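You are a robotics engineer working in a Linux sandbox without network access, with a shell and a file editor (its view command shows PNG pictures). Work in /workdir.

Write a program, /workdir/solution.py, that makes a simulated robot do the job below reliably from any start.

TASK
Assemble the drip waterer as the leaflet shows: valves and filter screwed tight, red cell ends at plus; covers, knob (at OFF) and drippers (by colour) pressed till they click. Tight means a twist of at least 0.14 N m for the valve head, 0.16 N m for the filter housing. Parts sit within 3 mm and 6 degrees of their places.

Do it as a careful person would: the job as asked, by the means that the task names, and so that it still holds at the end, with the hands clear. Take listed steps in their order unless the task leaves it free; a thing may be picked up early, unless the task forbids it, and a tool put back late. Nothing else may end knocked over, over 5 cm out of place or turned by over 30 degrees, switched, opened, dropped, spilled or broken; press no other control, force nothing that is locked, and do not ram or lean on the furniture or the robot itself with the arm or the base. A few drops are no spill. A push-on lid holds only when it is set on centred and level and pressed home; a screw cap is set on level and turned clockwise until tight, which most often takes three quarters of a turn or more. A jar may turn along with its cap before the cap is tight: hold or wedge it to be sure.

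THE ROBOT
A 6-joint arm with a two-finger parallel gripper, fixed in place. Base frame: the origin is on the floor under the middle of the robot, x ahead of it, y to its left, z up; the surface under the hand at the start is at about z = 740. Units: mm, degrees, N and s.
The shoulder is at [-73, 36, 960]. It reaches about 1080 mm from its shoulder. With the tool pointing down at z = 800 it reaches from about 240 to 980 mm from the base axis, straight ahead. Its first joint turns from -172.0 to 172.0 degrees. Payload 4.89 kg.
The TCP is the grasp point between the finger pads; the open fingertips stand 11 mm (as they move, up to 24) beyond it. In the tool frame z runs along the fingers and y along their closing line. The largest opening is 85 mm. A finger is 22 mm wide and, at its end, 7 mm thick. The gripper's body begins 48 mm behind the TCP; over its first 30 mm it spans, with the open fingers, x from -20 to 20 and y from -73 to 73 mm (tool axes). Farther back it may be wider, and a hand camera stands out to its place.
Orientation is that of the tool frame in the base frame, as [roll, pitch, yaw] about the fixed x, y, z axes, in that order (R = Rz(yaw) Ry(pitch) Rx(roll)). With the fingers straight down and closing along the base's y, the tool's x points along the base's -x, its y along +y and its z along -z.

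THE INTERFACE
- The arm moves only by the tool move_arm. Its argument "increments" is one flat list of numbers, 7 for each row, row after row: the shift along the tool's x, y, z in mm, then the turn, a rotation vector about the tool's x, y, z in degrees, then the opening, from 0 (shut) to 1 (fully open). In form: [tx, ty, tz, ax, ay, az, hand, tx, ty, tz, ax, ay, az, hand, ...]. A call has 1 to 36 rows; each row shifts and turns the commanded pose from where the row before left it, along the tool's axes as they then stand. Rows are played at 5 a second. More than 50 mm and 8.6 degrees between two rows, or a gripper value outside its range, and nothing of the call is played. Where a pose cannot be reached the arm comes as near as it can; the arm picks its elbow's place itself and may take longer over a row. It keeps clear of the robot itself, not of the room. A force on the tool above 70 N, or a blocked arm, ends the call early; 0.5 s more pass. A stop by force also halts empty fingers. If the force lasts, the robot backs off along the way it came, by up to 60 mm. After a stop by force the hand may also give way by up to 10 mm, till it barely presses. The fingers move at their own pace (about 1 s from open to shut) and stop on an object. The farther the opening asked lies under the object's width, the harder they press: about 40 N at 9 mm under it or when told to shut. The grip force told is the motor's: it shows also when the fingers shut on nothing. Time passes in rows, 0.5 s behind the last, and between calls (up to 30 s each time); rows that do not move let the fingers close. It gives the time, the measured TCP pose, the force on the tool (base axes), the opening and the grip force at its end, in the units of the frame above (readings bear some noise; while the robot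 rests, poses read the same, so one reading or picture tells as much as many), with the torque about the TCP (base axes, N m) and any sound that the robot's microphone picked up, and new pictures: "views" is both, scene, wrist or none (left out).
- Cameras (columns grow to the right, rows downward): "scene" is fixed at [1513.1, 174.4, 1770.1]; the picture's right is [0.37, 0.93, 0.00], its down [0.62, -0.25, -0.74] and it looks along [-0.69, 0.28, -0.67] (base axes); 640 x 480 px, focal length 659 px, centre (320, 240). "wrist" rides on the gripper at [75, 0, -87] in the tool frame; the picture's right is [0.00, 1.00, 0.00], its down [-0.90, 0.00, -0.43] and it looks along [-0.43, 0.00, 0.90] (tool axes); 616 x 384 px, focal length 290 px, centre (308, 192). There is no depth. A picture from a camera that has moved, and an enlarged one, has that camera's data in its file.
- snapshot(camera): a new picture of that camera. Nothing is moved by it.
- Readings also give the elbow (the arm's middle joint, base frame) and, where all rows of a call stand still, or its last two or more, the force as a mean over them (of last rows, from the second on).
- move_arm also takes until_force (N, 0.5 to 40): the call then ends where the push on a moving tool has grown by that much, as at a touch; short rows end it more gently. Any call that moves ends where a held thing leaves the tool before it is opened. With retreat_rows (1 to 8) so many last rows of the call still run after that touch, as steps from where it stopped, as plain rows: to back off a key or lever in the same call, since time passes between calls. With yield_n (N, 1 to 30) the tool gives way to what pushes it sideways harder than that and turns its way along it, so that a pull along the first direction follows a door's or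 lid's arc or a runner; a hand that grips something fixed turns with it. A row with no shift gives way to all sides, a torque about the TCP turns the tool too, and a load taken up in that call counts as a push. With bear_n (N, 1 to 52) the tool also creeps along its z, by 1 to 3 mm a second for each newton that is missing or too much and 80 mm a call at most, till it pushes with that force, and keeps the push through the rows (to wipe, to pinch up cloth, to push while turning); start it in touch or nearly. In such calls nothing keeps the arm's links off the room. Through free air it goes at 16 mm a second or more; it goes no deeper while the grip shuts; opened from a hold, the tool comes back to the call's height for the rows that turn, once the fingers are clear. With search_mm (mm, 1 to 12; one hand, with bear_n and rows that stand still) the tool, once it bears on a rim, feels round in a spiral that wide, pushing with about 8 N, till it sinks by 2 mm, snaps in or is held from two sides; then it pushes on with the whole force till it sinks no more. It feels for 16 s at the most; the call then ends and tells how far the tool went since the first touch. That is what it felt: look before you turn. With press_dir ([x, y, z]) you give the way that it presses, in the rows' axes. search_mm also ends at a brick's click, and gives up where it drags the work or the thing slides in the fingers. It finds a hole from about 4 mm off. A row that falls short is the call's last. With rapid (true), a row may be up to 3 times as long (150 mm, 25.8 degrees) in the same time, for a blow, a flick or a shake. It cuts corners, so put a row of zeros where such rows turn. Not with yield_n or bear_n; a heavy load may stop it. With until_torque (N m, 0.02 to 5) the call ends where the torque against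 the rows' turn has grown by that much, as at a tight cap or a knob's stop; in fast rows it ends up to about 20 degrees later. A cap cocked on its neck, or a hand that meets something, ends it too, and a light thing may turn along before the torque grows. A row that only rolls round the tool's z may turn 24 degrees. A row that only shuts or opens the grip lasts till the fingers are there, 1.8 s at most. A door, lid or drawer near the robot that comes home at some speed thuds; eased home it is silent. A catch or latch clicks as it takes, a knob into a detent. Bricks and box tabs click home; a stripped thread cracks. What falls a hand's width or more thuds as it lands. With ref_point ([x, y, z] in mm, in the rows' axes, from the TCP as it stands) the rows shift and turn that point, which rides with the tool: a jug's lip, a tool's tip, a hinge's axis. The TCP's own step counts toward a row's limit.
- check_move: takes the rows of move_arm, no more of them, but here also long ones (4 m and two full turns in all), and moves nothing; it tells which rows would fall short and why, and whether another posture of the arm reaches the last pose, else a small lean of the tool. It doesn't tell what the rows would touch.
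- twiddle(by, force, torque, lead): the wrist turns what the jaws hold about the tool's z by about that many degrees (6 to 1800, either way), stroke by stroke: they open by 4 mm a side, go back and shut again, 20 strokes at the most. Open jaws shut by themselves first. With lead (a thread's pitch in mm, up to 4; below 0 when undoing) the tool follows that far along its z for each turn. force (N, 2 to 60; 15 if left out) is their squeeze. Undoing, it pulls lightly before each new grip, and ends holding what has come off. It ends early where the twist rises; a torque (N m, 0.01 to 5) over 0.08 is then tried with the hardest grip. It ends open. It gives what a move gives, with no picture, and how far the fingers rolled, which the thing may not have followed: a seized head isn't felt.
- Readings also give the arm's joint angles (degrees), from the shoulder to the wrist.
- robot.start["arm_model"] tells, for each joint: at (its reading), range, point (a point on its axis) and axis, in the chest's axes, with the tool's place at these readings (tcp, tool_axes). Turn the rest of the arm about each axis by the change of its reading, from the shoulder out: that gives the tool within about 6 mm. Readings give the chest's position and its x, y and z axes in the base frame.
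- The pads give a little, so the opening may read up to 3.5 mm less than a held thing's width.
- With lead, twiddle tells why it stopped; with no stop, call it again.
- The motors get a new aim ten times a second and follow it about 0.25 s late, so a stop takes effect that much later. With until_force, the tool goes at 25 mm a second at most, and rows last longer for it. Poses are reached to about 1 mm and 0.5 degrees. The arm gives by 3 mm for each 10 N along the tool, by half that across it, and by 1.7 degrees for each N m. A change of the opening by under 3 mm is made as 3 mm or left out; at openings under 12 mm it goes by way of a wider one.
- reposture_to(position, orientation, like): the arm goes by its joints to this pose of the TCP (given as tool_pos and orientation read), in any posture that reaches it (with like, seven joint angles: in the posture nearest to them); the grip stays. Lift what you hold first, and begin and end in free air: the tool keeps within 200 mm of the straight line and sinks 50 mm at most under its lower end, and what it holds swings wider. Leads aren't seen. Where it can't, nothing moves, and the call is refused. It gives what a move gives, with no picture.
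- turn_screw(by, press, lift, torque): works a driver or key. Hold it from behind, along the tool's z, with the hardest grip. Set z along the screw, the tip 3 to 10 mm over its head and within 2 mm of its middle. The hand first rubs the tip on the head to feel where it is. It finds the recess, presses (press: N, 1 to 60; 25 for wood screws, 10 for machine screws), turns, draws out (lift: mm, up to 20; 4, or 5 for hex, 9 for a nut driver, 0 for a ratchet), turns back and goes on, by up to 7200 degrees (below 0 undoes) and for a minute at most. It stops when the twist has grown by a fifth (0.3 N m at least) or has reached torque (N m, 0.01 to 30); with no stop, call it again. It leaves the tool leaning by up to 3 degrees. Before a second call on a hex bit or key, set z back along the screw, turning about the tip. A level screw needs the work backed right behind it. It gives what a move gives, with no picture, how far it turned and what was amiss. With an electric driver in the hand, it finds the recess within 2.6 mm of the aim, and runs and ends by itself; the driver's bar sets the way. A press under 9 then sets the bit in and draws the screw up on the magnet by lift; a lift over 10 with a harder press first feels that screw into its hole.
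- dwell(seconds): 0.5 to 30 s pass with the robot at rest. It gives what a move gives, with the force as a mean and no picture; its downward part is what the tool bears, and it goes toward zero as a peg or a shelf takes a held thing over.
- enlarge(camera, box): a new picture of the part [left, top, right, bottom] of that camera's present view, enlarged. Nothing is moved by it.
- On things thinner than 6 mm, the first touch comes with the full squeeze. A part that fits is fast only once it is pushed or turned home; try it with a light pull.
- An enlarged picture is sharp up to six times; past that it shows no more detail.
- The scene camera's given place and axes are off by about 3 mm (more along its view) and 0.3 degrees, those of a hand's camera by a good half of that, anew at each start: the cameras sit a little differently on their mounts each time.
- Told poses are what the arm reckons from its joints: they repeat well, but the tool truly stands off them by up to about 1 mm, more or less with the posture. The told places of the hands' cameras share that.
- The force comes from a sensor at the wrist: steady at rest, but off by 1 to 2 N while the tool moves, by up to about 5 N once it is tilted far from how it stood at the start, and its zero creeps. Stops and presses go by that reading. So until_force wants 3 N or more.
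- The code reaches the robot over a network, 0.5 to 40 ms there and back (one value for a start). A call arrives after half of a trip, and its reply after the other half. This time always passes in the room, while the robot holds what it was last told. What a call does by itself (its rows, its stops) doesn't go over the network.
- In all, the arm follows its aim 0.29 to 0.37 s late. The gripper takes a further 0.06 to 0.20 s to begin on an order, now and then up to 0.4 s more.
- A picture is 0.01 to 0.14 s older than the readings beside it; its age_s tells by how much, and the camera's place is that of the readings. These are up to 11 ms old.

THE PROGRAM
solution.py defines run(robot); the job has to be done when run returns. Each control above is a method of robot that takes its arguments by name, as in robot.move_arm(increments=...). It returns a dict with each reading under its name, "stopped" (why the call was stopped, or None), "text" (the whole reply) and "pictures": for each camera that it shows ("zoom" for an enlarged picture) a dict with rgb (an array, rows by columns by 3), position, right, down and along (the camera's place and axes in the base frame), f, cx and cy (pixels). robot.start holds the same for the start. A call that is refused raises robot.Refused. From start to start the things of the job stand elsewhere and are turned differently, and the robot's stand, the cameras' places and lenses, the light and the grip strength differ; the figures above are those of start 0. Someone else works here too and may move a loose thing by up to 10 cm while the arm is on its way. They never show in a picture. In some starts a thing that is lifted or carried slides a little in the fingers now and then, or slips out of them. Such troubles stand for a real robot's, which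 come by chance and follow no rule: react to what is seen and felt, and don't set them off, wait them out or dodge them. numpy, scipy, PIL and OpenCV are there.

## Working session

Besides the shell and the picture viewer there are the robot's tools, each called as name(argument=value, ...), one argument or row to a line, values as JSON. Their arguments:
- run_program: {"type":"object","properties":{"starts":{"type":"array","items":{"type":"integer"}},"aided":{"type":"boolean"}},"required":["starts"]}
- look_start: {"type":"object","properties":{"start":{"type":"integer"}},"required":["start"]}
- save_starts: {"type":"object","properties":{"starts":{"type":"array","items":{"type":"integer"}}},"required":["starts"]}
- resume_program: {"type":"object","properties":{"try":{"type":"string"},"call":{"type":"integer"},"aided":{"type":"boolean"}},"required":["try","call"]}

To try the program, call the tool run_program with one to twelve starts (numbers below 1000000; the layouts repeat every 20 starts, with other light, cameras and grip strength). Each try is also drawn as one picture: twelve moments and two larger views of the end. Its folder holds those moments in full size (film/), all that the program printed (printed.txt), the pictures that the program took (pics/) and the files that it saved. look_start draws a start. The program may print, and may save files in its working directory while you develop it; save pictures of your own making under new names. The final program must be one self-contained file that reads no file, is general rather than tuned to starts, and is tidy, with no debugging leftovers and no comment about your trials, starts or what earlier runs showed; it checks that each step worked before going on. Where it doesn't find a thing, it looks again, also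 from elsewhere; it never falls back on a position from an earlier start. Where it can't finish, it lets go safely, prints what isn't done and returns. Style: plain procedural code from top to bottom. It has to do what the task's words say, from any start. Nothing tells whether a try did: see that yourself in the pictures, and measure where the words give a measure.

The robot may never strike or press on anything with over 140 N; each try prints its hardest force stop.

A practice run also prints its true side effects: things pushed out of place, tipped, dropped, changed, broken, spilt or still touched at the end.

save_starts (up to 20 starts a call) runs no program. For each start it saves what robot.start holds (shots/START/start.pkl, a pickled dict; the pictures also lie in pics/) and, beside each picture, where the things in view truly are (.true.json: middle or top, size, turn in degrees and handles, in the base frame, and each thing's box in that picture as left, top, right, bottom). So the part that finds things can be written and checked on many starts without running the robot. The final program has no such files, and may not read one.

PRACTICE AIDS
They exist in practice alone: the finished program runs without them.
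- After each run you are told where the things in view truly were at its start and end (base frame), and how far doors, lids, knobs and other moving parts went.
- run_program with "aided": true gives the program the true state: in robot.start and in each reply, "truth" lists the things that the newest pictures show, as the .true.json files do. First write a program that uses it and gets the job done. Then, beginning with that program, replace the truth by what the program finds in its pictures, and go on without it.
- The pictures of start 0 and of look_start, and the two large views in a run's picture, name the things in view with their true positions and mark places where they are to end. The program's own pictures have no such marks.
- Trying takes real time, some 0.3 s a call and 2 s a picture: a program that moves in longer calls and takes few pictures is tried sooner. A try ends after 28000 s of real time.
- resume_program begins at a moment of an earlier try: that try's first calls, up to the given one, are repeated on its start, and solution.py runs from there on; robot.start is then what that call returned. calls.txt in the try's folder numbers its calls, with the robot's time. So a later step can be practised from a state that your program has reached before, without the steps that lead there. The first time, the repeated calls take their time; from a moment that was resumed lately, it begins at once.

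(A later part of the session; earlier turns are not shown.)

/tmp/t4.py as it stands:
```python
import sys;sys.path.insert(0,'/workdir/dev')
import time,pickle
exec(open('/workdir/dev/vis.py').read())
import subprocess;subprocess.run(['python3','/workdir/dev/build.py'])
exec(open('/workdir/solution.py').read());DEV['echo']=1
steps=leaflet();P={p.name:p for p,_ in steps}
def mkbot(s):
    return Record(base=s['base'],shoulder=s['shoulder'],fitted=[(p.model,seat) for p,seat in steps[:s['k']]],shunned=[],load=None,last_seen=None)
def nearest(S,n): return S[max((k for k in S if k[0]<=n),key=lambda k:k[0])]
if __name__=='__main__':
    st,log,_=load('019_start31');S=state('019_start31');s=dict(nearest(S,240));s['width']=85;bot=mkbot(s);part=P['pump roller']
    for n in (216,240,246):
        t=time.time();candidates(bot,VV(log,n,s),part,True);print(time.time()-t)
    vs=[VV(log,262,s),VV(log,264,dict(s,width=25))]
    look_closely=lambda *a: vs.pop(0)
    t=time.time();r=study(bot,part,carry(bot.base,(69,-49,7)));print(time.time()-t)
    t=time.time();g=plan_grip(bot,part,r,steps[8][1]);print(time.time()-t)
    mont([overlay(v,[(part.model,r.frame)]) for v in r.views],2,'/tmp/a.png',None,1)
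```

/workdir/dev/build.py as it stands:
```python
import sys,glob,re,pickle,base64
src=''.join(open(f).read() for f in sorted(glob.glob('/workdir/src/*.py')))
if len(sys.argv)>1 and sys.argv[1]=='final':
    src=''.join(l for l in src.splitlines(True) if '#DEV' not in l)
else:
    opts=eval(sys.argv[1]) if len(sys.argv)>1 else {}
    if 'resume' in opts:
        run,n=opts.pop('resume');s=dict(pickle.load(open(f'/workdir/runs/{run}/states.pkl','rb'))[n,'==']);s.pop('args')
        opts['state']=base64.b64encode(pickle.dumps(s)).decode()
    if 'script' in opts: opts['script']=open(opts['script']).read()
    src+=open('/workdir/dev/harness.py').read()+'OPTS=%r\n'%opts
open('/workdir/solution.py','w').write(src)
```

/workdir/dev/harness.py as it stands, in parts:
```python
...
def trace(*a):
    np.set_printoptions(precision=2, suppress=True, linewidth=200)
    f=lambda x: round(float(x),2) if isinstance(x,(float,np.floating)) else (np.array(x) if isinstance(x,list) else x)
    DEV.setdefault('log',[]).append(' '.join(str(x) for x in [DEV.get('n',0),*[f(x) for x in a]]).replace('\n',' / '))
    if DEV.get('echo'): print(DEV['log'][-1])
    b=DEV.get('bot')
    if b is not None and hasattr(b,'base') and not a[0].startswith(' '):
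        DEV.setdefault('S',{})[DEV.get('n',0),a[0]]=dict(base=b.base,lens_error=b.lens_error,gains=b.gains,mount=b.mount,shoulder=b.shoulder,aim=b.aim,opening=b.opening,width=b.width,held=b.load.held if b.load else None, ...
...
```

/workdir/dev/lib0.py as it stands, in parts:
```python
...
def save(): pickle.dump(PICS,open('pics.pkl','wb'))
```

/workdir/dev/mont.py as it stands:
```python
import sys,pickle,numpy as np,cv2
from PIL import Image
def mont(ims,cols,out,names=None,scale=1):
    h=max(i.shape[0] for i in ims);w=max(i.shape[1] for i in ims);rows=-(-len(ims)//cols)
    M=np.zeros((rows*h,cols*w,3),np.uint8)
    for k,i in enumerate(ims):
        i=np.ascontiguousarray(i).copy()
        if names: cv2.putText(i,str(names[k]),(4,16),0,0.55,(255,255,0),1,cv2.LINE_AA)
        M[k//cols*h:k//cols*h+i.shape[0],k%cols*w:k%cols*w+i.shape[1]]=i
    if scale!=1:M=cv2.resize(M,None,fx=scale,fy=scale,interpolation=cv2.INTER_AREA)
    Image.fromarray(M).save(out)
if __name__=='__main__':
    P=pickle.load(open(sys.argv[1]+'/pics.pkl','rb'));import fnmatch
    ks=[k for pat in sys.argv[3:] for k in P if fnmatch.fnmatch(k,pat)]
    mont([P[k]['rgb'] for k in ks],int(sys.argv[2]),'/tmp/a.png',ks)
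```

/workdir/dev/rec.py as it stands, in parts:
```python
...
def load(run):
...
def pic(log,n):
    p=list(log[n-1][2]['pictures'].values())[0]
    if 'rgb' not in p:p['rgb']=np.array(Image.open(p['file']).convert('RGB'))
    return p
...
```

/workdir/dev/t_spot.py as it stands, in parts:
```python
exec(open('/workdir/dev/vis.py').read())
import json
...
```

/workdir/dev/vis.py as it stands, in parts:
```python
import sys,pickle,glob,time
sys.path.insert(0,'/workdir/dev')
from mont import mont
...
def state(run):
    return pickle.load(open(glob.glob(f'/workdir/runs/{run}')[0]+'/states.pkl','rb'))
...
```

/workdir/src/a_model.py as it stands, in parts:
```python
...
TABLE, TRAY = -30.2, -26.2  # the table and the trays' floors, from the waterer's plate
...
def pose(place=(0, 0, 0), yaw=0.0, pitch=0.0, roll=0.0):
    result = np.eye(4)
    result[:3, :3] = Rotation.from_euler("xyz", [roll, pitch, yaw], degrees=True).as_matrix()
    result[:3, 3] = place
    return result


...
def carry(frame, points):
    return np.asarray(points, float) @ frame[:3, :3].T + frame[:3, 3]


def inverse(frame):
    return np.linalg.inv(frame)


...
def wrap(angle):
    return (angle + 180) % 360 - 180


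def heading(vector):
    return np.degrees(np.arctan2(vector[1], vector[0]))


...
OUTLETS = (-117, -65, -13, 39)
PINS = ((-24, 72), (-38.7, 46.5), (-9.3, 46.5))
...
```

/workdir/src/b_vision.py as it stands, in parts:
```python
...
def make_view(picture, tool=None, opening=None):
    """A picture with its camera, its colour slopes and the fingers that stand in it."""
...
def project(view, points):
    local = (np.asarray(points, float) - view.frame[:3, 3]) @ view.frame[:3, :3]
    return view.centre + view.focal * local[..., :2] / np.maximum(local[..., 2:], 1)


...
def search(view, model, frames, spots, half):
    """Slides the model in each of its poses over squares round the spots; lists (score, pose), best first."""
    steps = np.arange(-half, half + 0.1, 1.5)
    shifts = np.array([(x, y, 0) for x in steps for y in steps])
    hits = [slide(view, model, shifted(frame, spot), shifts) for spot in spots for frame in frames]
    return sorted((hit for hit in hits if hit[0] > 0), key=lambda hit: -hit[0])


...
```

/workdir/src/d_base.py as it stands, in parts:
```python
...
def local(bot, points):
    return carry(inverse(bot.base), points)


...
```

```bash
cd /workdir && for d in runs/01[5-9]_* runs/020_*; do python3 - "$d" <<'E'
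import sys,re
d=sys.argv[1];name='';out=[];n=0
for l in open(d+'/trace.txt'):
    if ' == ' in l: name=' '.join(l.split()[2:-1])
    if 'in hand' in l:
        n+=1
        x=[float(t) for t in re.findall(r'-?\d+\.?\d*',l.split('in hand')[1])]
        if abs(x[2])>1.8 or abs(x[3])>2.5 or abs(x[0])>1.5: out.append(f"{name}:dz{x[2]:.1f},dx{x[0]:.1f},t{x[3]:.1f},s{x[5]:.2f}")
    if 'TROUBLE' in l and ('left' in l): out.append(name+':OUT@'+l.split()[0])
print(d[5:],n,*out)
E
done
```

```text
015_start21 21
015_start24 40
015_start25 7
015_start26 21
016_start21 8
017_start22 2
017_start27 2
019_start28 21 valve head:dz0.5,dx1.7,t1.0,s0.57
019_start29 18
019_start30 18
019_start31 8 valve head:OUT@145 pump roller:OUT@212
019_start33 18
019_start34 2
019_start35 18
019_start36 18
019_start37 18
019_start38 18
019_start39 10
020_start40 18
020_start41 18 cell cover:dz1.9,dx0.4,t-1.7,s0.96
020_start42 18 blue dripper:OUT@491
020_start43 18
020_start44 18
020_start45 18
020_start46 18 pump cover:dz-4.7,dx0.8,t1.1,s0.67
020_start47 18
020_start48 18 pump cover:dz-5.5,dx1.0,t0.8,s0.74 green dripper:OUT@441
020_start49 18 pump cover:dz-5.0,dx0.9,t1.3,s0.71
020_start50 18
020_start51 18 valve head:dz5.4,dx-0.3,t0.5,s0.76 valve head:dz2.1,dx0.2,t0.4,s0.76 pump cover:dz-4.7,dx1.0,t-0.0,s0.83
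```

```bash
cd /workdir && cat > dev/p.sh <<'E'
#!/bin/bash
# p.sh RUN from to [exclude]
awk -v a=$2 -v b=$3 '$1>=a && $1<=b' /workdir/runs/$1/trace.txt | grep -v "${4:-base_here}" | sed 's/  */ /g; s/\. / /g; s/\[ /[/g; s/np.float64//g' | cut -c1-${W:-150}
E
chmod +x dev/p.sh; for d in runs/021_start5[3-7]; do echo "## $d"; grep "DROP\|RESULT" $d/trace.txt | awk '/DROP/{d=$0;next} /RESULT/{ if(d!="" || $NF=="False") print d, "->", $1, $NF; d=""}' | sed 's/  */ /g'; done; dev/p.sh 021_start55 25 75
```

```text
## runs/021_start53
60 DROP filter housing [-117.92 57.98] -> 129 False
143 DROP valve head [-126.42 -9.15] -> 185 True
 -> 319 False
384 DROP pump roller [125.46 11.66] -> 459 False
473 DROP pump cover [73.08 53.41] -> 1390 False
1404 DROP cell [142.19 -14.94] -> 1442 True
1459 DROP cell [99.6 29.1] -> 1512 True
1608 DROP green dripper [-245.67 -11.95] -> 2108 False
## runs/021_start54
65 DROP filter housing [-162.83 76. ] -> 146 False
160 DROP valve head [-222.77 31.5 ] -> 184 True
 -> 291 False
354 DROP pump roller [63.3 34.63] -> 411 False
425 DROP pump cover [119.71 67.28] -> 607 True
827 DROP blue dripper [-133.03 -40.41] -> 857 True
## runs/021_start55
30 DROP filter screen [-278.82 54.21] -> 390 False
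405 DROP filter housing [-247.06 58.46] -> 456 True
569 DROP pump roller [125.21 31.91] -> 612 True
653 DROP pump roller [225.96 16.72] -> 681 True
723 DROP cell [216.51 -27.81] -> 762 True
 -> 810 False
824 DROP cell cover [138.94 63.61] -> 1193 False
1208 DROP red dripper [-227.02 -71.57] -> 1270 True
1308 DROP green dripper [-90.36 -69.18] -> 1532 True
## runs/021_start56
168 DROP valve head [-82.21 6.78] -> 736 False
754 DROP pump roller [158. -0.33] -> 779 True
794 DROP pump roller [271.96 -21.27] -> 819 True
918 DROP pump roller [26.57 28.67] -> 955 False
970 DROP pump cover [104.53 53.03] -> 1125 True
1139 DROP cell [97.04 58. ] -> 1425 False
1440 DROP cell [152.97 -35.41] -> 1515 False
1729 DROP yellow dripper [-65.99 -66.15] -> 1828 False
1844 DROP green dripper [-253.95 -31.1 ] -> 1955 False
1969 DROP blue dripper [-77.9 -49.63] -> 2093 False
## runs/021_start57
64 DROP filter housing [-229.17 98.21] -> 173 False
209 DROP valve head [-192.35 22.18] -> 305 False
 -> 416 False
459 DROP pump roller [24.96 33.88] -> 542 True
572 DROP pump roller [ 74.66 -58.81] -> 601 True
 -> 923 False
938 DROP cell cover [206.62 54.34] -> 1053 False
1067 DROP red dripper [-227.86 -34.46] -> 1102 True
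1151 DROP green dripper [-271.71 -24.51] -> 1560 False
 -> 1658 False
1676 DROP knob [240.97 -78.03] -> 1793 False
26 grip 20.9 [-0.5 -0.03 -0.37] 1300.9
30 DROP filter screen [-278.82 54.21]
30 TROUBLE dropped on purpose
34 candidates
36 candidates
38 candidates
40 candidates
42 candidates [16 -447 -9 0 0.]
44 candidates
46 candidates
48 candidates
50 candidates
52 candidates
54 candidates
56 candidates
58 candidates
60 candidates
62 candidates
64 candidates
66 candidates [16 -448 -9 0 0.]
68 candidates
70 candidates
72 candidates
74 candidates [339 -425 -10 0.06 0.19] [453 -411 -10 0 0.51] [315 -429 -9 0 0.] [210 -439 -9 0 0.] [299 -451 -17 0 0.] [357 -448 -17 0 0.]
```

```bash
cd /workdir && cat > /tmp/d1.py <<'E'
exec(open('/tmp/t4.py').read().split("if __name__")[0])
st,log,_=load('021_start53')
for n in range(61,70):
    r=log[n-1][2]
    if r['pictures']:
        print(n,r.keys());print([t for t in r['truth'] if 'housing' in t['name']] if 'truth' in r else None);break
E
python3 /tmp/d1.py 2>&1 | cut -c1-900; dev/p.sh 021_start55 76 200 "base_here\|candidates" | head -20
```

```text
64 dict_keys(['stopped', 'text', 'taken', 'truth', 'pictures'])
[{'name': 'filter housing', 'centre': [541.0, 268.0, 764.0], 'size': [41.0, 41.0, 49.0], 'yaw': 162.0, 'tilt': 180, 'foot_top_z': [740.0, 789.0]}]
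79 >> 227.7 85.3 None stopped in row 8: the force on the tool passed its limit at 105 N (the readings are from after the stop); the commanded 
79 TROUBLE stopped in row 8: the force on the tool passed its limit at 105 N (the readings are from after the stop); the commanded pose is now the mea
128 >> 405.3 77.8 None stopped in row 9: the force on the tool passed its limit at 127 N (the readings are from after the stop); the commanded 
128 TROUBLE stopped in row 9: the force on the tool passed its limit at 127 N (the readings are from after the stop); the commanded pose is now the me
177 >> 586.0 76.0 None stopped in row 8: the force on the tool passed its limit at 130 N (the readings are from after the stop); the commanded 
177 TROUBLE stopped in row 8: the force on the tool passed its limit at 130 N (the readings are from after the stop); the commanded pose is now the me
```

```bash
cd /workdir && cat > /tmp/d1.py <<'E'
exec(open('/tmp/t4.py').read().split("if __name__")[0])
st,log,_=load('021_start55');S=state('021_start55');bot=mkbot(nearest(S,70))
for n in range(73,82):
    m,k,r=log[n-1]
    if m=='move_arm': print(n,len(k['increments'])//7,local(bot,r['tool_pos']).round(),r['tool_pos'],r['orientation'],r['joint angles'],r['contact_force'],r['elbow'])
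for t in st['truth']:
    if 'leaf' in t['name'] or 'tray' in t['name'] or 'base' in t['name']: print(t,local(bot,t['centre']).round())
E
python3 /tmp/d1.py 2>&1 | cut -c1-330
```

```text
73 7 [ 284. -170.  175.] [460.6, 676.6, 944.8] [179.9, 0.1, -138.8] [49.5, 43.2, 0.0, 59.0, 102.4, 89.9, 8.3] [0.2, -0.4, 0.4] [244.2, 225.9, 1269.9]
75 25 [-457.   -0.  175.] [822.8, 8.0, 944.7] [179.9, 0.1, -138.8] [-9.6, 39.8, 0.0, 65.0, 104.8, 89.8, -50.8] [0.3, 0.3, 0.6] [329.0, -37.9, 1286.9]
77 30 [456.   0. 175.] [219.4, 693.4, 944.6] [179.9, 0.1, -138.8] [66.2, 32.6, 0.0, 77.1, 109.8, 89.9, 24.9] [0.1, -0.1, 0.1] [146.2, 212.1, 1318.0]
79 9 [635. -29. 103.] [122.9, 846.7, 872.2] [179.8, 0.0, -138.8] [76.6, 56.4, 0.0, 45.5, 102.0, 89.9, 35.5] [0.6, -0.5, 0.0] [135.0, 346.0, 1195.1]
80 1 [635. -29. 102.] [123.2, 846.6, 872.1] [-179.9, 0.1, -138.7] [76.7, 56.6, 0.0, 45.2, 101.7, 90.1, 35.4] [-0.3, -0.4, 0.8] [135.0, 347.0, 1193.8]
81 1 [635. -29. 102.] [123.2, 846.6, 872.1] [-179.9, 0.1, -138.7] [76.7, 56.6, 0.0, 45.2, 101.7, 90.1, 35.4] [-0.2, -0.3, 1.0] [135.0, 347.0, 1193.8]
{'name': 'waterer base', 'centre': [520.0, 348.0, 764.0], 'size': [290.0, 180.0, 48.0], 'yaw': 131.0, 'tilt': 0, 'foot_top_z': [740.0, 788.0]} [-2.  2. -6.]
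```

```bash
cd /workdir && cat > dev/story.py <<'E'
"""story.py RUN name from to : trace interleaved with the truth of that part"""
import sys;sys.path.insert(0,'/workdir/dev')
exec(open('/workdir/dev/vis.py').read())
import re
run,name,a,b=sys.argv[1],sys.argv[2],int(sys.argv[3]),int(sys.argv[4])
st,log,_=load(run);S=state(run);B=S[max((k for k in S if k[0]<=a),key=lambda k:k[0])]['base']
ev=[];last=None
seats=[(u,v) for u in OUTLETS for v in (-14,-66)]+list(PINS)+[(86,69),(86,41)]
known={}
for n in range(1,min(b,len(log))+1):
    r=log[n-1][2]
    for t in r.get('truth',[]):
        if name in t['name']:
            p=carry(inverse(B),t['centre']);key=(round(p[0]/3),round(p[1]/3),round(p[2]/3),round(t['tilt']/6))
            if key not in known:
                known[key]=1
                if n>=a and p[2]<45: ev.append((n,0,'%d   TRUE %s tilt %s yaw %d'%(n,p.round().astype(int).tolist(),t['tilt'],wrap(t['yaw']-heading(B[:3,0])))))
for l in open(f'/workdir/runs/{run}/trace.txt'):
    n=int(l.split()[0])
    if a<=n<=b and not re.search(sys.argv[5] if len(sys.argv)>5 else 'base_here|candid|in hand|seated|top press',l):
        l=re.sub(r'np\.\w+|\s+(?=[\]\s])','',l.strip()).replace('[ ','[').replace('. ',' ').replace('.]',']')
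        if ' study ' in l: l=l.split(']')[0]+']'
        ev.append((n,1,l[:100]))
print('##',run,name)
print(' | '.join(e[2] for e in sorted(ev,key=lambda e:e[:2])))
E
python3 dev/story.py 021_start53 dripper 1608 1720; python3 dev/story.py 021_start55 dripper 1308 1400;  python3 dev/story.py 021_start53 housing 60 129; python3 dev/story.py 021_start54 housing 65 146
```

```text
## 021_start53 dripper
1608 DROP green dripper [-245.67 -11.95] | 1608 TROUBLE dropped on purpose | 1616 study [-251 -41 -17 135 73 0.94 0.87 0.95] | 1616 plan 72 False 74 1 (False, 0) 7.5 0.75 | 1618 closer [-253.53 -48.22 -10.18] [0.94 0.84 0.98] | 1621   TRUE [-251, -41, -17] tilt 134 yaw -61 | 1621 grip 19.5 [-0.08 -0.19 -0.18] 1231.0 | 1622   TRUE [-251, -41, -5] tilt 134 yaw -61 | 1622 aside ((-45.07251007229971), (90.0)) | 1623   TRUE [96, -6, 28] tilt 89 yaw 91 | 1624   TRUE [96, -6, 14] tilt 89 yaw 91 | 1626   TRUE [95, -4, 10] tilt 86 yaw 100 | 1634 study [105 -5 7 106 -4 0.54 0.73 0.97] | 1634 plan 20 False 176 1 (False, 0) 5.41 0.93 | 1636 closer [94.31 -3.99 9.36] [0.58 0.72 0.79] | 1640   TRUE [96, -5, 10] tilt 86 yaw 97 | 1640 grip 19.9 [0.4 0.31 -0.09] 1313.0 | 1641   TRUE [96, -5, 22] tilt 86 yaw 97 | 1641 aside ((16.814605756977755), (90.0)) | 1642   TRUE [85, -5, 25] tilt 103 yaw 65 | 1643   TRUE [85, -5, 10] tilt 103 yaw 65 | 1645   TRUE [89, -4, 10] tilt 90 yaw 89 | 1653 study [90 -4 9 77 176 0.64 0.72 0.91] | 1653 plan 39 False 177 25 (False, 0) 3.13 0.67 | 1655 closer [100.37 -4.46 7.86] [0.68 0.69 0.9] | 1658   TRUE [88, -4, 10] tilt 90 yaw 89 | 1658 grip 19.5 [0.65 0.65 -0.13] 1307.9 | 1659   TRUE [88, -4, 22] tilt 90 yaw 89 | 1659 aside ((-50.0), 0) | 1660   TRUE [95, -7, 27] tilt 15 yaw 165 | 1661   TRUE [95, -7, 13] tilt 15 yaw 165 | 1663   TRUE [99, -6, 11] tilt 0 yaw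 167 | 1671 study [98 -8 1 170 -132 0.95 0.72 0.97] | 1671 plan 268 False -106 25 (False, -6) 2.58 0.95 | 1673 closer [98.35 -5.96 13.67] [0.95 0.8 0.88] | 1679 grip 19.9 [-0.06 1.81 0.15] 1262.0 | 1680   TRUE [99, -6, 23] tilt 0 yaw 166 | 1680 aside ((-50.0), (103.15157025853969)) | 1682   TRUE [104, -6, 32] tilt 75 yaw 90 | 1683   TRUE [104, -6, 17] tilt 75 yaw 89 | 1685   TRUE [106, -5, 10] tilt 86 yaw 91 | 1693 study [106 -5 10 85 3 0.92 0.89 0.59] | 1693 plan 45 False 3 25 (False, 0) 4.21 0.64 | 1695 closer [94.61 -5.62 9.02] [0.86 0.81 0.97] | 1698   TRUE [107, -5, 10] tilt 86 yaw 91 | 1698 grip 19.9 [0.09 0.43 -0.04] 1301.0 | 1699   TRUE [106, -5, 22] tilt 86 yaw 91 | 1699 aside ((-50.0), 0) | 1703   TRUE [97, -5, 11] tilt 0 yaw -116 | 1704 TROUBLE it does not come to rest the right way up | 1712 study [98 -7 1 169 -66 0.93 0.73 0.95] | 1712 plan 239 False -75 25 (False, -6) 3.55 0.91 | 1714 closer [96.25 -4.79 13.48] [0.81 0.87 0.88] | 1717 grip 20.3 [-0.87 -0.46 0.33] 1265.1 | 1718   TRUE [97, -5, 23] tilt 0 yaw -116 | 1718 aside ((-50.0), (102.52035184544545))
## 021_start55 dripper
1308 DROP green dripper [-90.36 -69.18] | 1308 TROUBLE dropped on purpose | 1316 study [-91 -72 3 167 -123 0.74 0.77 0.85] | 1316 plan 36 False -179 11 (False, 0) 4.0 0.99 | 1318 closer [-89.37 -69.73 13.17] [0.8 0.8 0.77] | 1321 grip 20.2 [0.43 -0.22 -0.12] 1306.0 | 1322   TRUE [-90, -70, 23] tilt 1 yaw 63 | 1322 aside ((-50.0), (124.57237543457771)) | 1323   TRUE [102, -5, 28] tilt 50 yaw 70 | 1324   TRUE [102, -6, 14] tilt 50 yaw 70 | 1326   TRUE [89, -5, 11] tilt 0 yaw 64 | 1334 study [88 -7 1 169 -125 0.81 0.66 0.91] | 1334 plan 297 False -106 25 (False, -6) 3.41 0.95 | 1336 closer [88.76 -5.05 13.71] [0.88 0.77 0.81] | 1340 grip 19.4 [-0.28 -0.09 -0.15] 1294.0 | 1341   TRUE [89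, -5, 23] tilt 0 yaw 64 | 1341 aside ((-50.0), (103.37174636585405)) | 1342   TRUE [103, -6, 32] tilt 75 yaw -36 | 1343   TRUE [103, -6, 17] tilt 75 yaw -36 | 1345   TRUE [105, -2, 10] tilt 90 yaw -88 | 1353 study [264 -3 -4 69 -147 0.37 0.38 0.67] | 1357 study [299 27 -2 115 120 0.34 0.38 0.53] | 1361 study [296 26 -5 108 131 0.37 0.34 0.48] | 1365 study [299 22 -15 112 130 0.44 0.38 0.66] | 1369 study [292 30 -13 117 130 0.2 0.38 0.73] | 1375 study [105 -2 9 90 0 0.81 0.88 0.85] | 1375 plan 48 False 0 25 (False, 0) 3.76 0.67 | 1377 closer [93.92 -1.96 9.74] [0.81 0.88 0.93] | 1382 grip 19.4 [-0.1 0.15 0.13] 1316.0 | 1383   TRUE [105, -2, 22] tilt 90 yaw -89 | 1383 aside ((-50.0), 0) | 1384   TRUE [95, -4, 27] tilt 15 yaw 145 | 1385   TRUE [95, -4, 13] tilt 15 yaw 145 | 1387   TRUE [100, -5, 11] tilt 0 yaw 145 | 1395 study [100 -7 1 167 -64 0.93 0.63 0.83] | 1395 plan 253 False -74 25 (False, -6) 3.32 0.91 | 1397 closer [99.33 -4.67 12.46] [0.96 0.7 0.58] | 1400   TRUE [99, -4, 11] tilt 0 yaw 145 | 1400 grip 20.2 [0.36 -0.55 -0.1] 1288.8
## 021_start53 housing
60   TRUE [-108, 124, -6] tilt 180 yaw 18 | 60 DROP filter housing [-117.92 57.98] | 60 TROUBLE dropped on purpose | 68 study [-24 53 2 18 88 0.61 0.56 0.9] | 68 plan 3 False 90 0 (False, 6) 2.48 0.88 | 70 closer [-24.61 46.02 -20.94] [0.61 0.56 0.31] | 70 TROUBLE it is no longer where it was seen | 78 study [-26 54 -5 0 0 0.54 0.37 0.98] | 78 TROUBLE the fingers cannot get at it | 86 study [-24 55 -2 0 0 0.48 0.53 0.92] | 86 TROUBLE the fingers cannot get at it | 94 study [-26 68 15 90 -90 0.64 0.47 0.9] | 94 plan 18 False 90 25 (False, 6) 6.77 1.03 | 96 closer [-25.62 92.09 15.01] [0.65 0.52 0.25] | 96 TROUBLE it is no longer where it was seen | 104 study [-23 51 1 19 102 0.57 0.46 0.99] | 104 TROUBLE the fingers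 cannot get at it | 112 study [-24 67 17 90 -90 0.64 0.55 0.81] | 112 plan 30 False 90 25 (False, 6) 8 1.0 | 114 closer [-24.41 91.97 17.28] [0.54 0.55 0.5] | 117 grip 4.7 [-0.73 0.46 0.5] 1293.9 | 118 TROUBLE the grip missed | 126 study [-24 54 3 18 90 0.64 0.55 0.97] | 126 plan 4 False 90 10 (False, -6) 1.92 0.95 | 128 closer [-24.44 46.14 -20.66] [0.64 0.53 0.28] | 128 TROUBLE it is no longer where it was seen | 129 RESULT filter housing False | 129 == valve head 311.0
## 021_start54 housing
65 DROP filter housing [-162.83 76] | 65 TROUBLE dropped on purpose | 73 study [-22 52 6 19 101 0.63 0.47 0.85] | 73 plan 19 False 91 25 (False, 6) 2.93 0.84 | 75 closer [-19.99 44.67 -15.44] [0.58 0.44 0.64] | 78 grip 0.0 [0.96 1.27 1.65] 1312.0 | 79 TROUBLE the grip missed | 87 study [-24 55 4 20 35 0.48 0.92 0.89] | 87 plan 6 False 31 2 (False, 0) 3.81 0.75 | 89 closer [-30.67 51.21 -19.06] [0.45 0.92 0.45] | 92 grip 0.0 [0.09 0.14 -0.31] 1349.8 | 93 TROUBLE the grip missed | 101 study [-25 55 -3 0 0 0.55 0.54 0.92] | 101 TROUBLE the fingers cannot get at it | 109 study [-22 56 12 21 39 0.41 0.94 0.81] | 109 plan 141 False 136 21 (False, 0) 3.77 0.79 | 111 closer [-30.56 50.76 -12.55] [0.48 0.91 0.33] | 111 TROUBLE it is no longer where it was seen | 119 study [-26 54 3 19 90 0.69 0.42 1] | 119 plan 8 False 90 0 (False, 6) 3.16 1.12 | 121 closer [-25.74 46.01 -20.47] [0.69 0.4 0.32] | 121 TROUBLE it is no longer where it was seen | 129 study [-24 54 3 18 100 0.84 0.43 0.95] | 129 plan 4 False 91 3 (False, 6) 2.28 1.15 | 131 closer [-23.8 46.86 -20.8] [0.66 0.52 0.38] | 131 TROUBLE it is no longer where it was seen | 139 study [-24 55 -0 0 0 0.51 0.49 0.9] | 139 plan 7 False 150 0 (False, -6) 0.55 0.98 | 141 closer [-23.65 54.83 -25.61] [0.47 0.51 0.4] | 144 grip 4.9 [-0.2 -0.23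 0] 1344.8 | 145 TROUBLE the grip missed | 146 RESULT filter housing False | 146 == valve head 318.9
```

```bash
cd /workdir && python3 -c "
from PIL import Image
im=Image.open('runs/021_start53/film.png');im.crop((0,600,1280,1000)).save('/tmp/a.png')"; tail -5 runs/021_start53/trace.txt | cut -c1-150; cat > /tmp/d1.py <<'E'
exec(open('/tmp/t4.py').read().split("if __name__")[0])
st,log,_=load('021_start53');S=state('021_start53');bot=mkbot(nearest(S,2160))
for n in range(len(log)-3,len(log)+1):
    m,k,r=log[n-1]
    if m=='move_arm': print(n,len(k['increments'])//7,local(bot,r['tool_pos']).round(),r['orientation'],r['contact_force'],local(bot,r['elbow']).round())
names=set()
for m,k,r in log:
    for t in r.get('truth',[]):
        if t['name'] not in names:
            names.add(t['name'])
            if 'leaf' in t['name'] or 'tray' in t['name']: print(t,local(bot,t['centre']).round())
E
python3 /tmp/d1.py 2>&1 | cut -c1-330
```

```text
2160 top press 25 1.7 False
2161 top press 40 0.5 True
2164 base_here [0.22 0.22 0.01 0.02] [0.98]
2165 seated [-0.02 -0.03  0.17 -0.2 ] [0.94] [1.]
2165 RESULT knob True
2163 5 [104. -44.  64.] [179.7, 0.0, -127.2] [0.9, 0.5, -0.4] [ 69. 388. 539.]
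2166 2 [104. -44. 123.] [179.7, 0.0, -127.2] [0.7, -0.1, -0.6] [ 75. 415. 557.]
```

View /tmp/a.png

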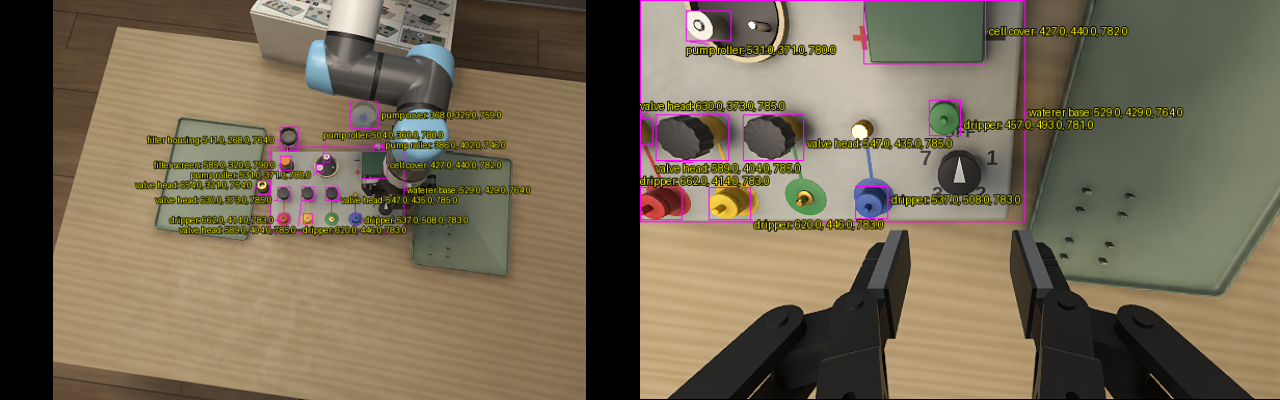

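```bash
cd /workdir && cat > /tmp/d2.py <<'E'
exec(open('/workdir/dev/vis.py').read())
from PIL import Image
ims=[]
for s in (0,900,921,942,905,948):
    st=pickle.load(open(f'/workdir/shots/{s}/start.pkl','rb'))
    import json
    tr=json.load(open(f'/workdir/shots/{s}/pics/000_scene.true.json'))
    tr=tr if isinstance(tr,list) else list(tr.values())[0]
    t=[t for t in tr if 'base' in t['name']][0]
    B=pose(list(t['centre'][:2])+[770.2],t['yaw'])@pose((2,-2,0))
    p=st['pictures']['scene'];v=make_view(p);im=np.ascontiguousarray(p['rgb']).copy()
    L=dict(u0=-205,u1=205,v0=150,v1=290,z1=245)
    L.update(eval(sys.argv[1]) if len(sys.argv)>1 else {})
    q=project(v,carry(B,[(L['u0'],L['v0'],TABLE),(L['u1'],L['v0'],TABLE),(L['u1'],L['v1'],L['z1']),(L['u0'],L['v1'],L['z1'])]))
    cv2.polylines(im,[q.round().astype(np.int32)],True,(255,0,255),1)
    c=project(v,carry(B,(0,130,60))).astype(int);x=np.clip(c[0]-200,0,240);y=np.clip(c[1]-150,0,180)
    ims.append(im[y:y+300,x:x+400]);print(s,t['yaw'])
mont(ims,3,'/tmp/a.png',None,1)
E
python3 /tmp/d2.py
```

```text
Traceback (most recent call last):
  File "/tmp/d2.py", line 9, in <module>
    t=[t for t in tr if 'base' in t['name']][0]
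                  ^^
TypeError: 'float' object is not iterable
```

View /tmp/a.png

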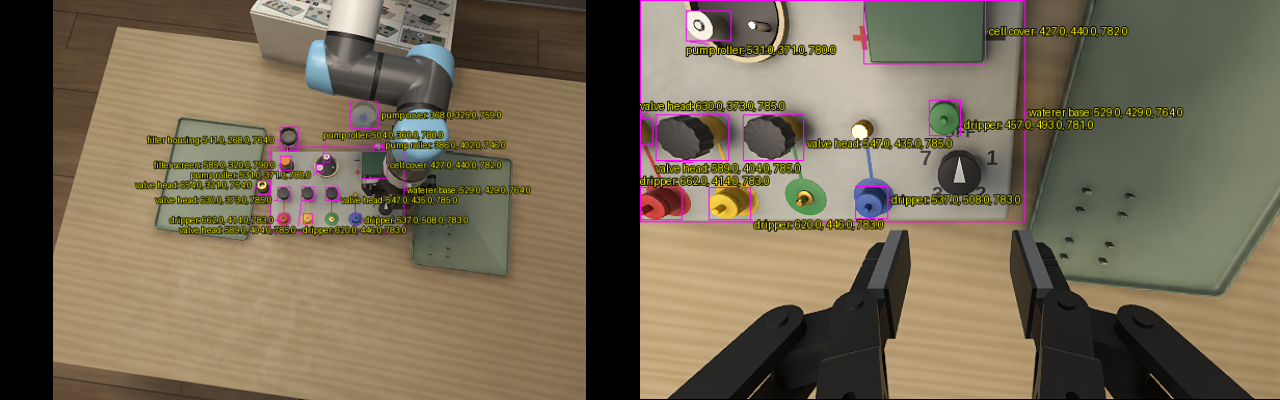

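```bash
cd /workdir && python3 - <<'E'
import json,glob,numpy as np
j=json.load(open('/workdir/shots/0/pics/000_scene.true.json'));print(list(j.keys()))
k=[a for a in j if isinstance(j[a],list) and j[a] and isinstance(j[a][0],dict)][0]
s=open('/tmp/d2.py').read().replace("tr=tr if isinstance(tr,list) else list(tr.values())[0]",f"tr=tr['{k}']")
s=s.replace("    B=pose(list(t['centre'][:2])+[770.2],t['yaw'])@pose((2,-2,0))\n","""    B0=pose(list(t['centre'][:2])+[770.2],t['yaw'])@pose((2,-2,0))
    r=np.median([x['centre'] for x in tr if 'roller' in x['name']],0)
    B=pose([r[0],r[1],770.2],135)@pose((-260,-4,0))
""")
open('/tmp/d2.py','w').write(s)
for s in range(20):
    tr=json.load(open(f'/workdir/shots/{s}/pics/000_scene.true.json'))[k]
    t=[t for t in tr if 'base' in t['name']][0];r=np.median([x['centre'] for x in tr if 'roller' in x['name']],0)
    d=np.array(t['centre'][:2])-r[:2];c,sn=np.cos(np.radians(135)),np.sin(np.radians(135))
    print((round(d[0]*c+d[1]*sn),round(-d[0]*sn+d[1]*c),round(t['yaw']-135)),end=' ')
E
python3 /tmp/d2.py
```

```text
['time_s', 'things']
(-264, -4, -7) (-263, 8, -1) (-264, -28, 5) (-266, -25, -1) (-263, 3, 10) (-272, -3, 2) (-262, 4, 7) (-272, 2, -2) (-278, 5, 4) (-250, -4, 1) (-269, -18, 1) (-258, -2, 4) (-257, 1, 5) (-265, -6, 8) (-263, -16, 4) (-267, 8, -4) (-273, 6, 5) (-268, -1, 5) (-260, -6, 4) (-276, -21, -3) 0 128.0
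900 128.0
921 134.0
942 140.0
905 137.0
948 139.0
```

View /tmp/a.png

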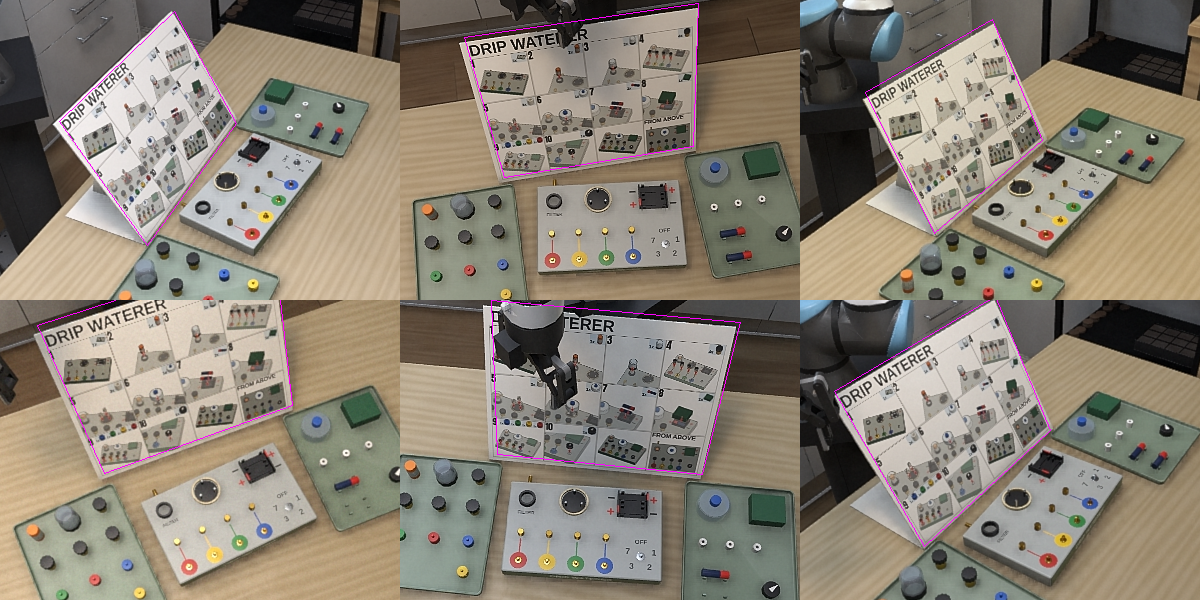

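```bash
cd /workdir && X='base_here|candid|in hand|seated|top press|dropped on|plan|recognise| == '; s(){ python3 dev/story.py "$@" "$X" | cut -c1-${C:-620}; }; s 021_start53 valve 143 260; s 021_start54 valve 160 250; s 021_start56 valve 168 300; s 021_start57 valve 209 260; C=330; s 021_start53 roller 384 420; s 021_start54 roller 354 375; s 021_start56 roller 918 940;  s 021_start55 'r cell' 723 780; s 021_start56 'r cell' 1440 1470; C=700 s 021_start55 'cell cover' 824 900; s 021_start57 'cell cover' 938 970; s 021_start57 knob 1676 1720; s 021_start53 'pump cover' 473 500;  s 021_start57 housing 64 100
```

```text
## 021_start53 valve
143 DROP valve head [-126.42 -9.15] | 151 study [-27 42 -8 19 89 0.3 0.39 0.9] | 155 study [-62 -64 20 71 -90 0.5 0.58 0.51] | 157 closer [-61.69 -51.47 14.11] [0.52 0.54 0.12] | 157 TROUBLE it is no longer where it was seen | 165 study [-216 60 -14 0 0 0.82 0.83 0.9] | 167 closer [-215.78 60.75 -27.34] [0.78 0.78 0.85] | 170 grip 25.7 [-0.06 0.61 -0.18] 1295.9 | 171   TRUE [-215, 60, 1] tilt 0 yaw -8 | 172   TRUE [-117, -14, 37] tilt 0 yaw 51 | 175   TRUE [-117, -14, 30] tilt 0 yaw 51 | 176   TRUE [-115, -14, 30] tilt 0 yaw 51 | 177   TRUE [-117, -12, 30] tilt 0 yaw 51 | 180   TRUE [-117, -14, 19] tilt 0 yaw 51 
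## 021_start54 valve
160 DROP valve head [-222.77 31.5] | 168 study [-222 54 -12 0 0 0.82 0.8 0.93] | 170 closer [-222.06 54.51 -26.82] [0.84 0.8 0.83] | 173 grip 25.6 [0.44 0.05 -0.1] 1322.0 | 174   TRUE [-221, 55, 0] tilt 0 yaw -4 | 175   TRUE [-117, -13, 37] tilt 0 yaw 55 | 178   TRUE [-117, -13, 29] tilt 0 yaw 55 | 179   TRUE [-117, -13, 19] tilt 0 yaw 55 | 179 touch 3.8 [-0.03 -0.15 3.8] False | 180   TRUE [-117, -13, 15] tilt 0 yaw 60 | 180 twiddle the twist at the wrist rose to the torque asked for 1027.0 8 | 184 RESULT valve head True | 191 closer [-351.29 62.96 -26.92] [0.84 0.81] | 194 grip 25.6 [-0.33 0.16 0.1] 1299.9 | 19
## 021_start56 valve
168 DROP valve head [-82.21 6.78] | 176 study [-31 17 17 163 80 0.82 0.9 0.84] | 178 closer [-32.18 12.74 32.02] [0.82 0.78 0.93] | 181   TRUE [-31, 16, 18] tilt 164 yaw -149 | 181 grip 25.9 [-0.83 0.58 0.79] 1328.9 | 182   TRUE [-31, 16, 30] tilt 164 yaw -149 | 182 aside ((-50.0), (95.61643595073241)) | 183   TRUE [96, -5, 27] tilt 96 yaw -83 | 184   TRUE [96, -5, 14] tilt 96 yaw -83 | 186   TRUE [97, -2, 13] tilt 90 yaw -89 | 194 study [-118 -16 15 10 61 0.7 0.72 0.81] | 198 study [337 -116 -17 29 116 0.57 0.68 0.91] | 200 closer [340.72 -122.17 -29.44] [0.55 0.67 0.42] | 204 grip 29.4 [-0.45 -0.17 0.36] 1234.0
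## 021_start57 valve
209 DROP valve head [-192.35 22.18] | 217 study [-216 16 -13 89 164 0.78 0.78 0.89] | 219 closer [-202.19 12.15 -12.88] [0.77 0.83 0.82] | 225 grip 25.6 [0.34 0.2 0.07] 1249.0 | 226   TRUE [-215, 16, -1] tilt 90 yaw -105 | 226 aside ((-50.0), 0) | 238 study [100 -7 52 6 -25 0.82 0.72 0.9] | 240 closer [99.14 -7.7 37.88] [0.8 0.86 0.74] | 243 grip 26.0 [0.15 -0.01 -0.24] 1307.0 | 244 aside ((3.708301660577984), 0) | 249   TRUE [75, 63, 19] tilt 108 yaw 52 | 256 study [75 64 17 106 -43 0.89 0.8 0.9] | 256 TROUBLE the fingers cannot get at it
## 021_start53 roller
384 DROP pump roller [125.46 11.66] | 392 study [104 -44 -2 97 111 0.57 0.41 0.83] | 392 TROUBLE the fingers cannot get at it | 400 study [104 -44 7 16 84 0.83 0.48 0.66] | 402 closer [103.14 -45.2 -0.09] [0.85 0.52 0.45] | 405 grip 6.2 [-0.09 0.37 0.22] 1300.1 | 406 TROUBLE the grip missed | 414 study [103 -43 7 8 65 0.98 0.32 
## 021_start54 roller
354   TRUE [86, 29, 7] tilt 94 yaw 36 | 354 DROP pump roller [63.3 34.63] | 362 study [87 28 12 78 -129 0.82 0.36 0.99] | 362 TROUBLE the fingers cannot get at it | 370 study [87 28 12 78 -128 0.89 0.34 0.98] | 370 TROUBLE the fingers cannot get at it
## 021_start56 roller
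918   TRUE [-25, 142, -23] tilt 180 yaw -71 | 918 DROP pump roller [26.57 28.67] | 926 study [-24 72 10 0 0 1 0.97 1] | 930 study [-12 79 -21 96 89 0.7 0.63 1] | 930 TROUBLE the fingers cannot get at it | 938 study [-24 72 10 0 0 1 0.94 1]
## 021_start55 r cell
723 DROP cell [216.51 -27.81] | 731 study [161 -23 -16 131 -106 0.55 0.23 0.79] | 735 study [281 -162 -24 89 2 0.84 0.96 0.73] | 737 closer [281.23 -161.81 -23.68] [0.83 0.95 0.98] | 740 grip 14.0 [-0.1 -0.55 0.38] 1220.1 | 741   TRUE [282, -161, -11] tilt 0 yaw 2 | 742   TRUE [86, 70, 33] tilt 0 yaw 0 | 745   TRUE [88, 70, 27] 
## 021_start56 r cell
1440 DROP cell [152.97 -35.41] | 1448 study [153 -32 -22 90 -90 0.88 0.51 0.8] | 1450 closer [152.8 -32.12 -22.72] [0.9 0.52 0.89] | 1453 grip 49.9 [0.46 0.34 0.59] 1288.9 | 1454   TRUE [153, -33, -10] tilt 0 yaw -89 | 1454 aside (0, 0) | 1455   TRUE [96, -6, 31] tilt 6 yaw 0 | 1458   TRUE [101, 21, 7] tilt 162 yaw -15 | 1466 st
## 021_start55 cell cover
824 DROP cell cover [138.94 63.61] | 832 study [271 12 -14 0 0 0.65 0.68 0.68] | 834 closer [271.07 11.95 -25.79] [0.6 0.68 0.62] | 837 grip 54.7 [-0.54 -0.34 0.77] 1311.0 | 847 touch 18.36 [0.1 0.37 18.36] False | 848 felt 18.26 [-0.5 -1.31 18.26] False | 853 touch 18.31 [-0.01 -0.14 18.31] False | 854 felt 18.31 [-0.48 2.68 18.31] False | 859 touch 18.42 [0.13 0.66 18.43] False | 860 felt 18.42 [-0.39 0.66 18.43] False | 860 TROUBLE it does not go in | 877 study [264 11 17 110 37 0.59 0.13 0.84] | 881 study [263 9 16 107 37 0.62 0.23 0.79] | 885 study [271 15 -14 0 0 0.97 0.84 0.57] | 887 closer [271.29 15.56 -25.33] [0.98 0.72 0.92] | 890 grip 54.7 [-0.47 -0.53 0.02] 1313.1 | 896 touch 18
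## 021_start57 cell cover
938 DROP cell cover [206.62 54.34] | 946 study [210 39 -11 171 176 0.84 0.89 0.98] | 947 >> 2031.9 64.8 None stopped in row 9: the arm was blocked; the commanded pose is now the measure | 947 TROUBLE stopped in row 9: the arm was blocked; the commanded pose is now the measured one | 955 study [210 39 -10 170 176 0.98 0.96 0.99] 
## 021_start57 knob
1676 DROP knob [240.97 -78.03] | 1684 study [230 -9 -11 104 -179 0.57 0.34 0.89] | 1686 closer [237.52 -8.16 -9.69] [0.47 0.32 0.56] | 1689 grip 29.6 [0.07 0.42 -0.58] 1261.9 | 1690 aside ((14.331325547258444), (90.0)) | 1702 study [-13 -66 -2 119 -123 0.42 0.41 0.63] | 1706 study [288 -163 -19 108 87 0.53 0.23 0.48] | 1710 stud
## 021_start53 pump cover
473 DROP pump cover [73.08 53.41] | 481 study [-35 45 -3 126 -96 0.32 0.28 0.82] | 485 study [2 -33 25 162 -24 0.26 0.26 0.81] | 491 study [76 60 35 91 -90 0.57 0.47 0.53] | 493 closer [75.69 78.5 35.74] [0.59 0.45 0.18] | 493 TROUBLE it is no longer where it was seen
## 021_start57 housing
64 DROP filter housing [-229.17 98.21] | 72 study [-270 79 -7 92 157 0.69 0.67 0.82] | 74 closer [-247.02 69.86 -4.94] [0.43 0.72 0.69] | 77 met 18.41 | 77 TROUBLE the fingers met something | 85 study [-270 79 -8 92 155 0.44 0.54 0.8] | 87 closer [-247.11 69.71 -5.48] [0.7 0.68 0.72] | 91 grip 48.8 [0.18 0.79 -0.62] 1283.1 | 92 
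```

```bash
cd /workdir && python3 - <<'E'
import sys;sys.path.insert(0,'dev')
from mont import mont
from rec import load,pic
import numpy as np
from PIL import Image
st,log,_=load('021_start55')
mont([np.array(Image.open('runs/021_start55/pics/000_scene.png').convert('RGB').resize((512,384))),pic(log,78)['rgb']],2,'/tmp/a.png',None,0.9)
E
grep "^78 " runs/021_start55/trace.txt | sed 's/  */ /g' | cut -c1-150
```

```text
78 candidates [719. -34. -10. 0.43 0.92] [625. -35. -6. 0.42 0.93] [703. -29. -5. 0.41 0.93] [615. 4. -6. 0.4 0.93] [736. -41. -17. 0.41 0.9 ] [627. -
```

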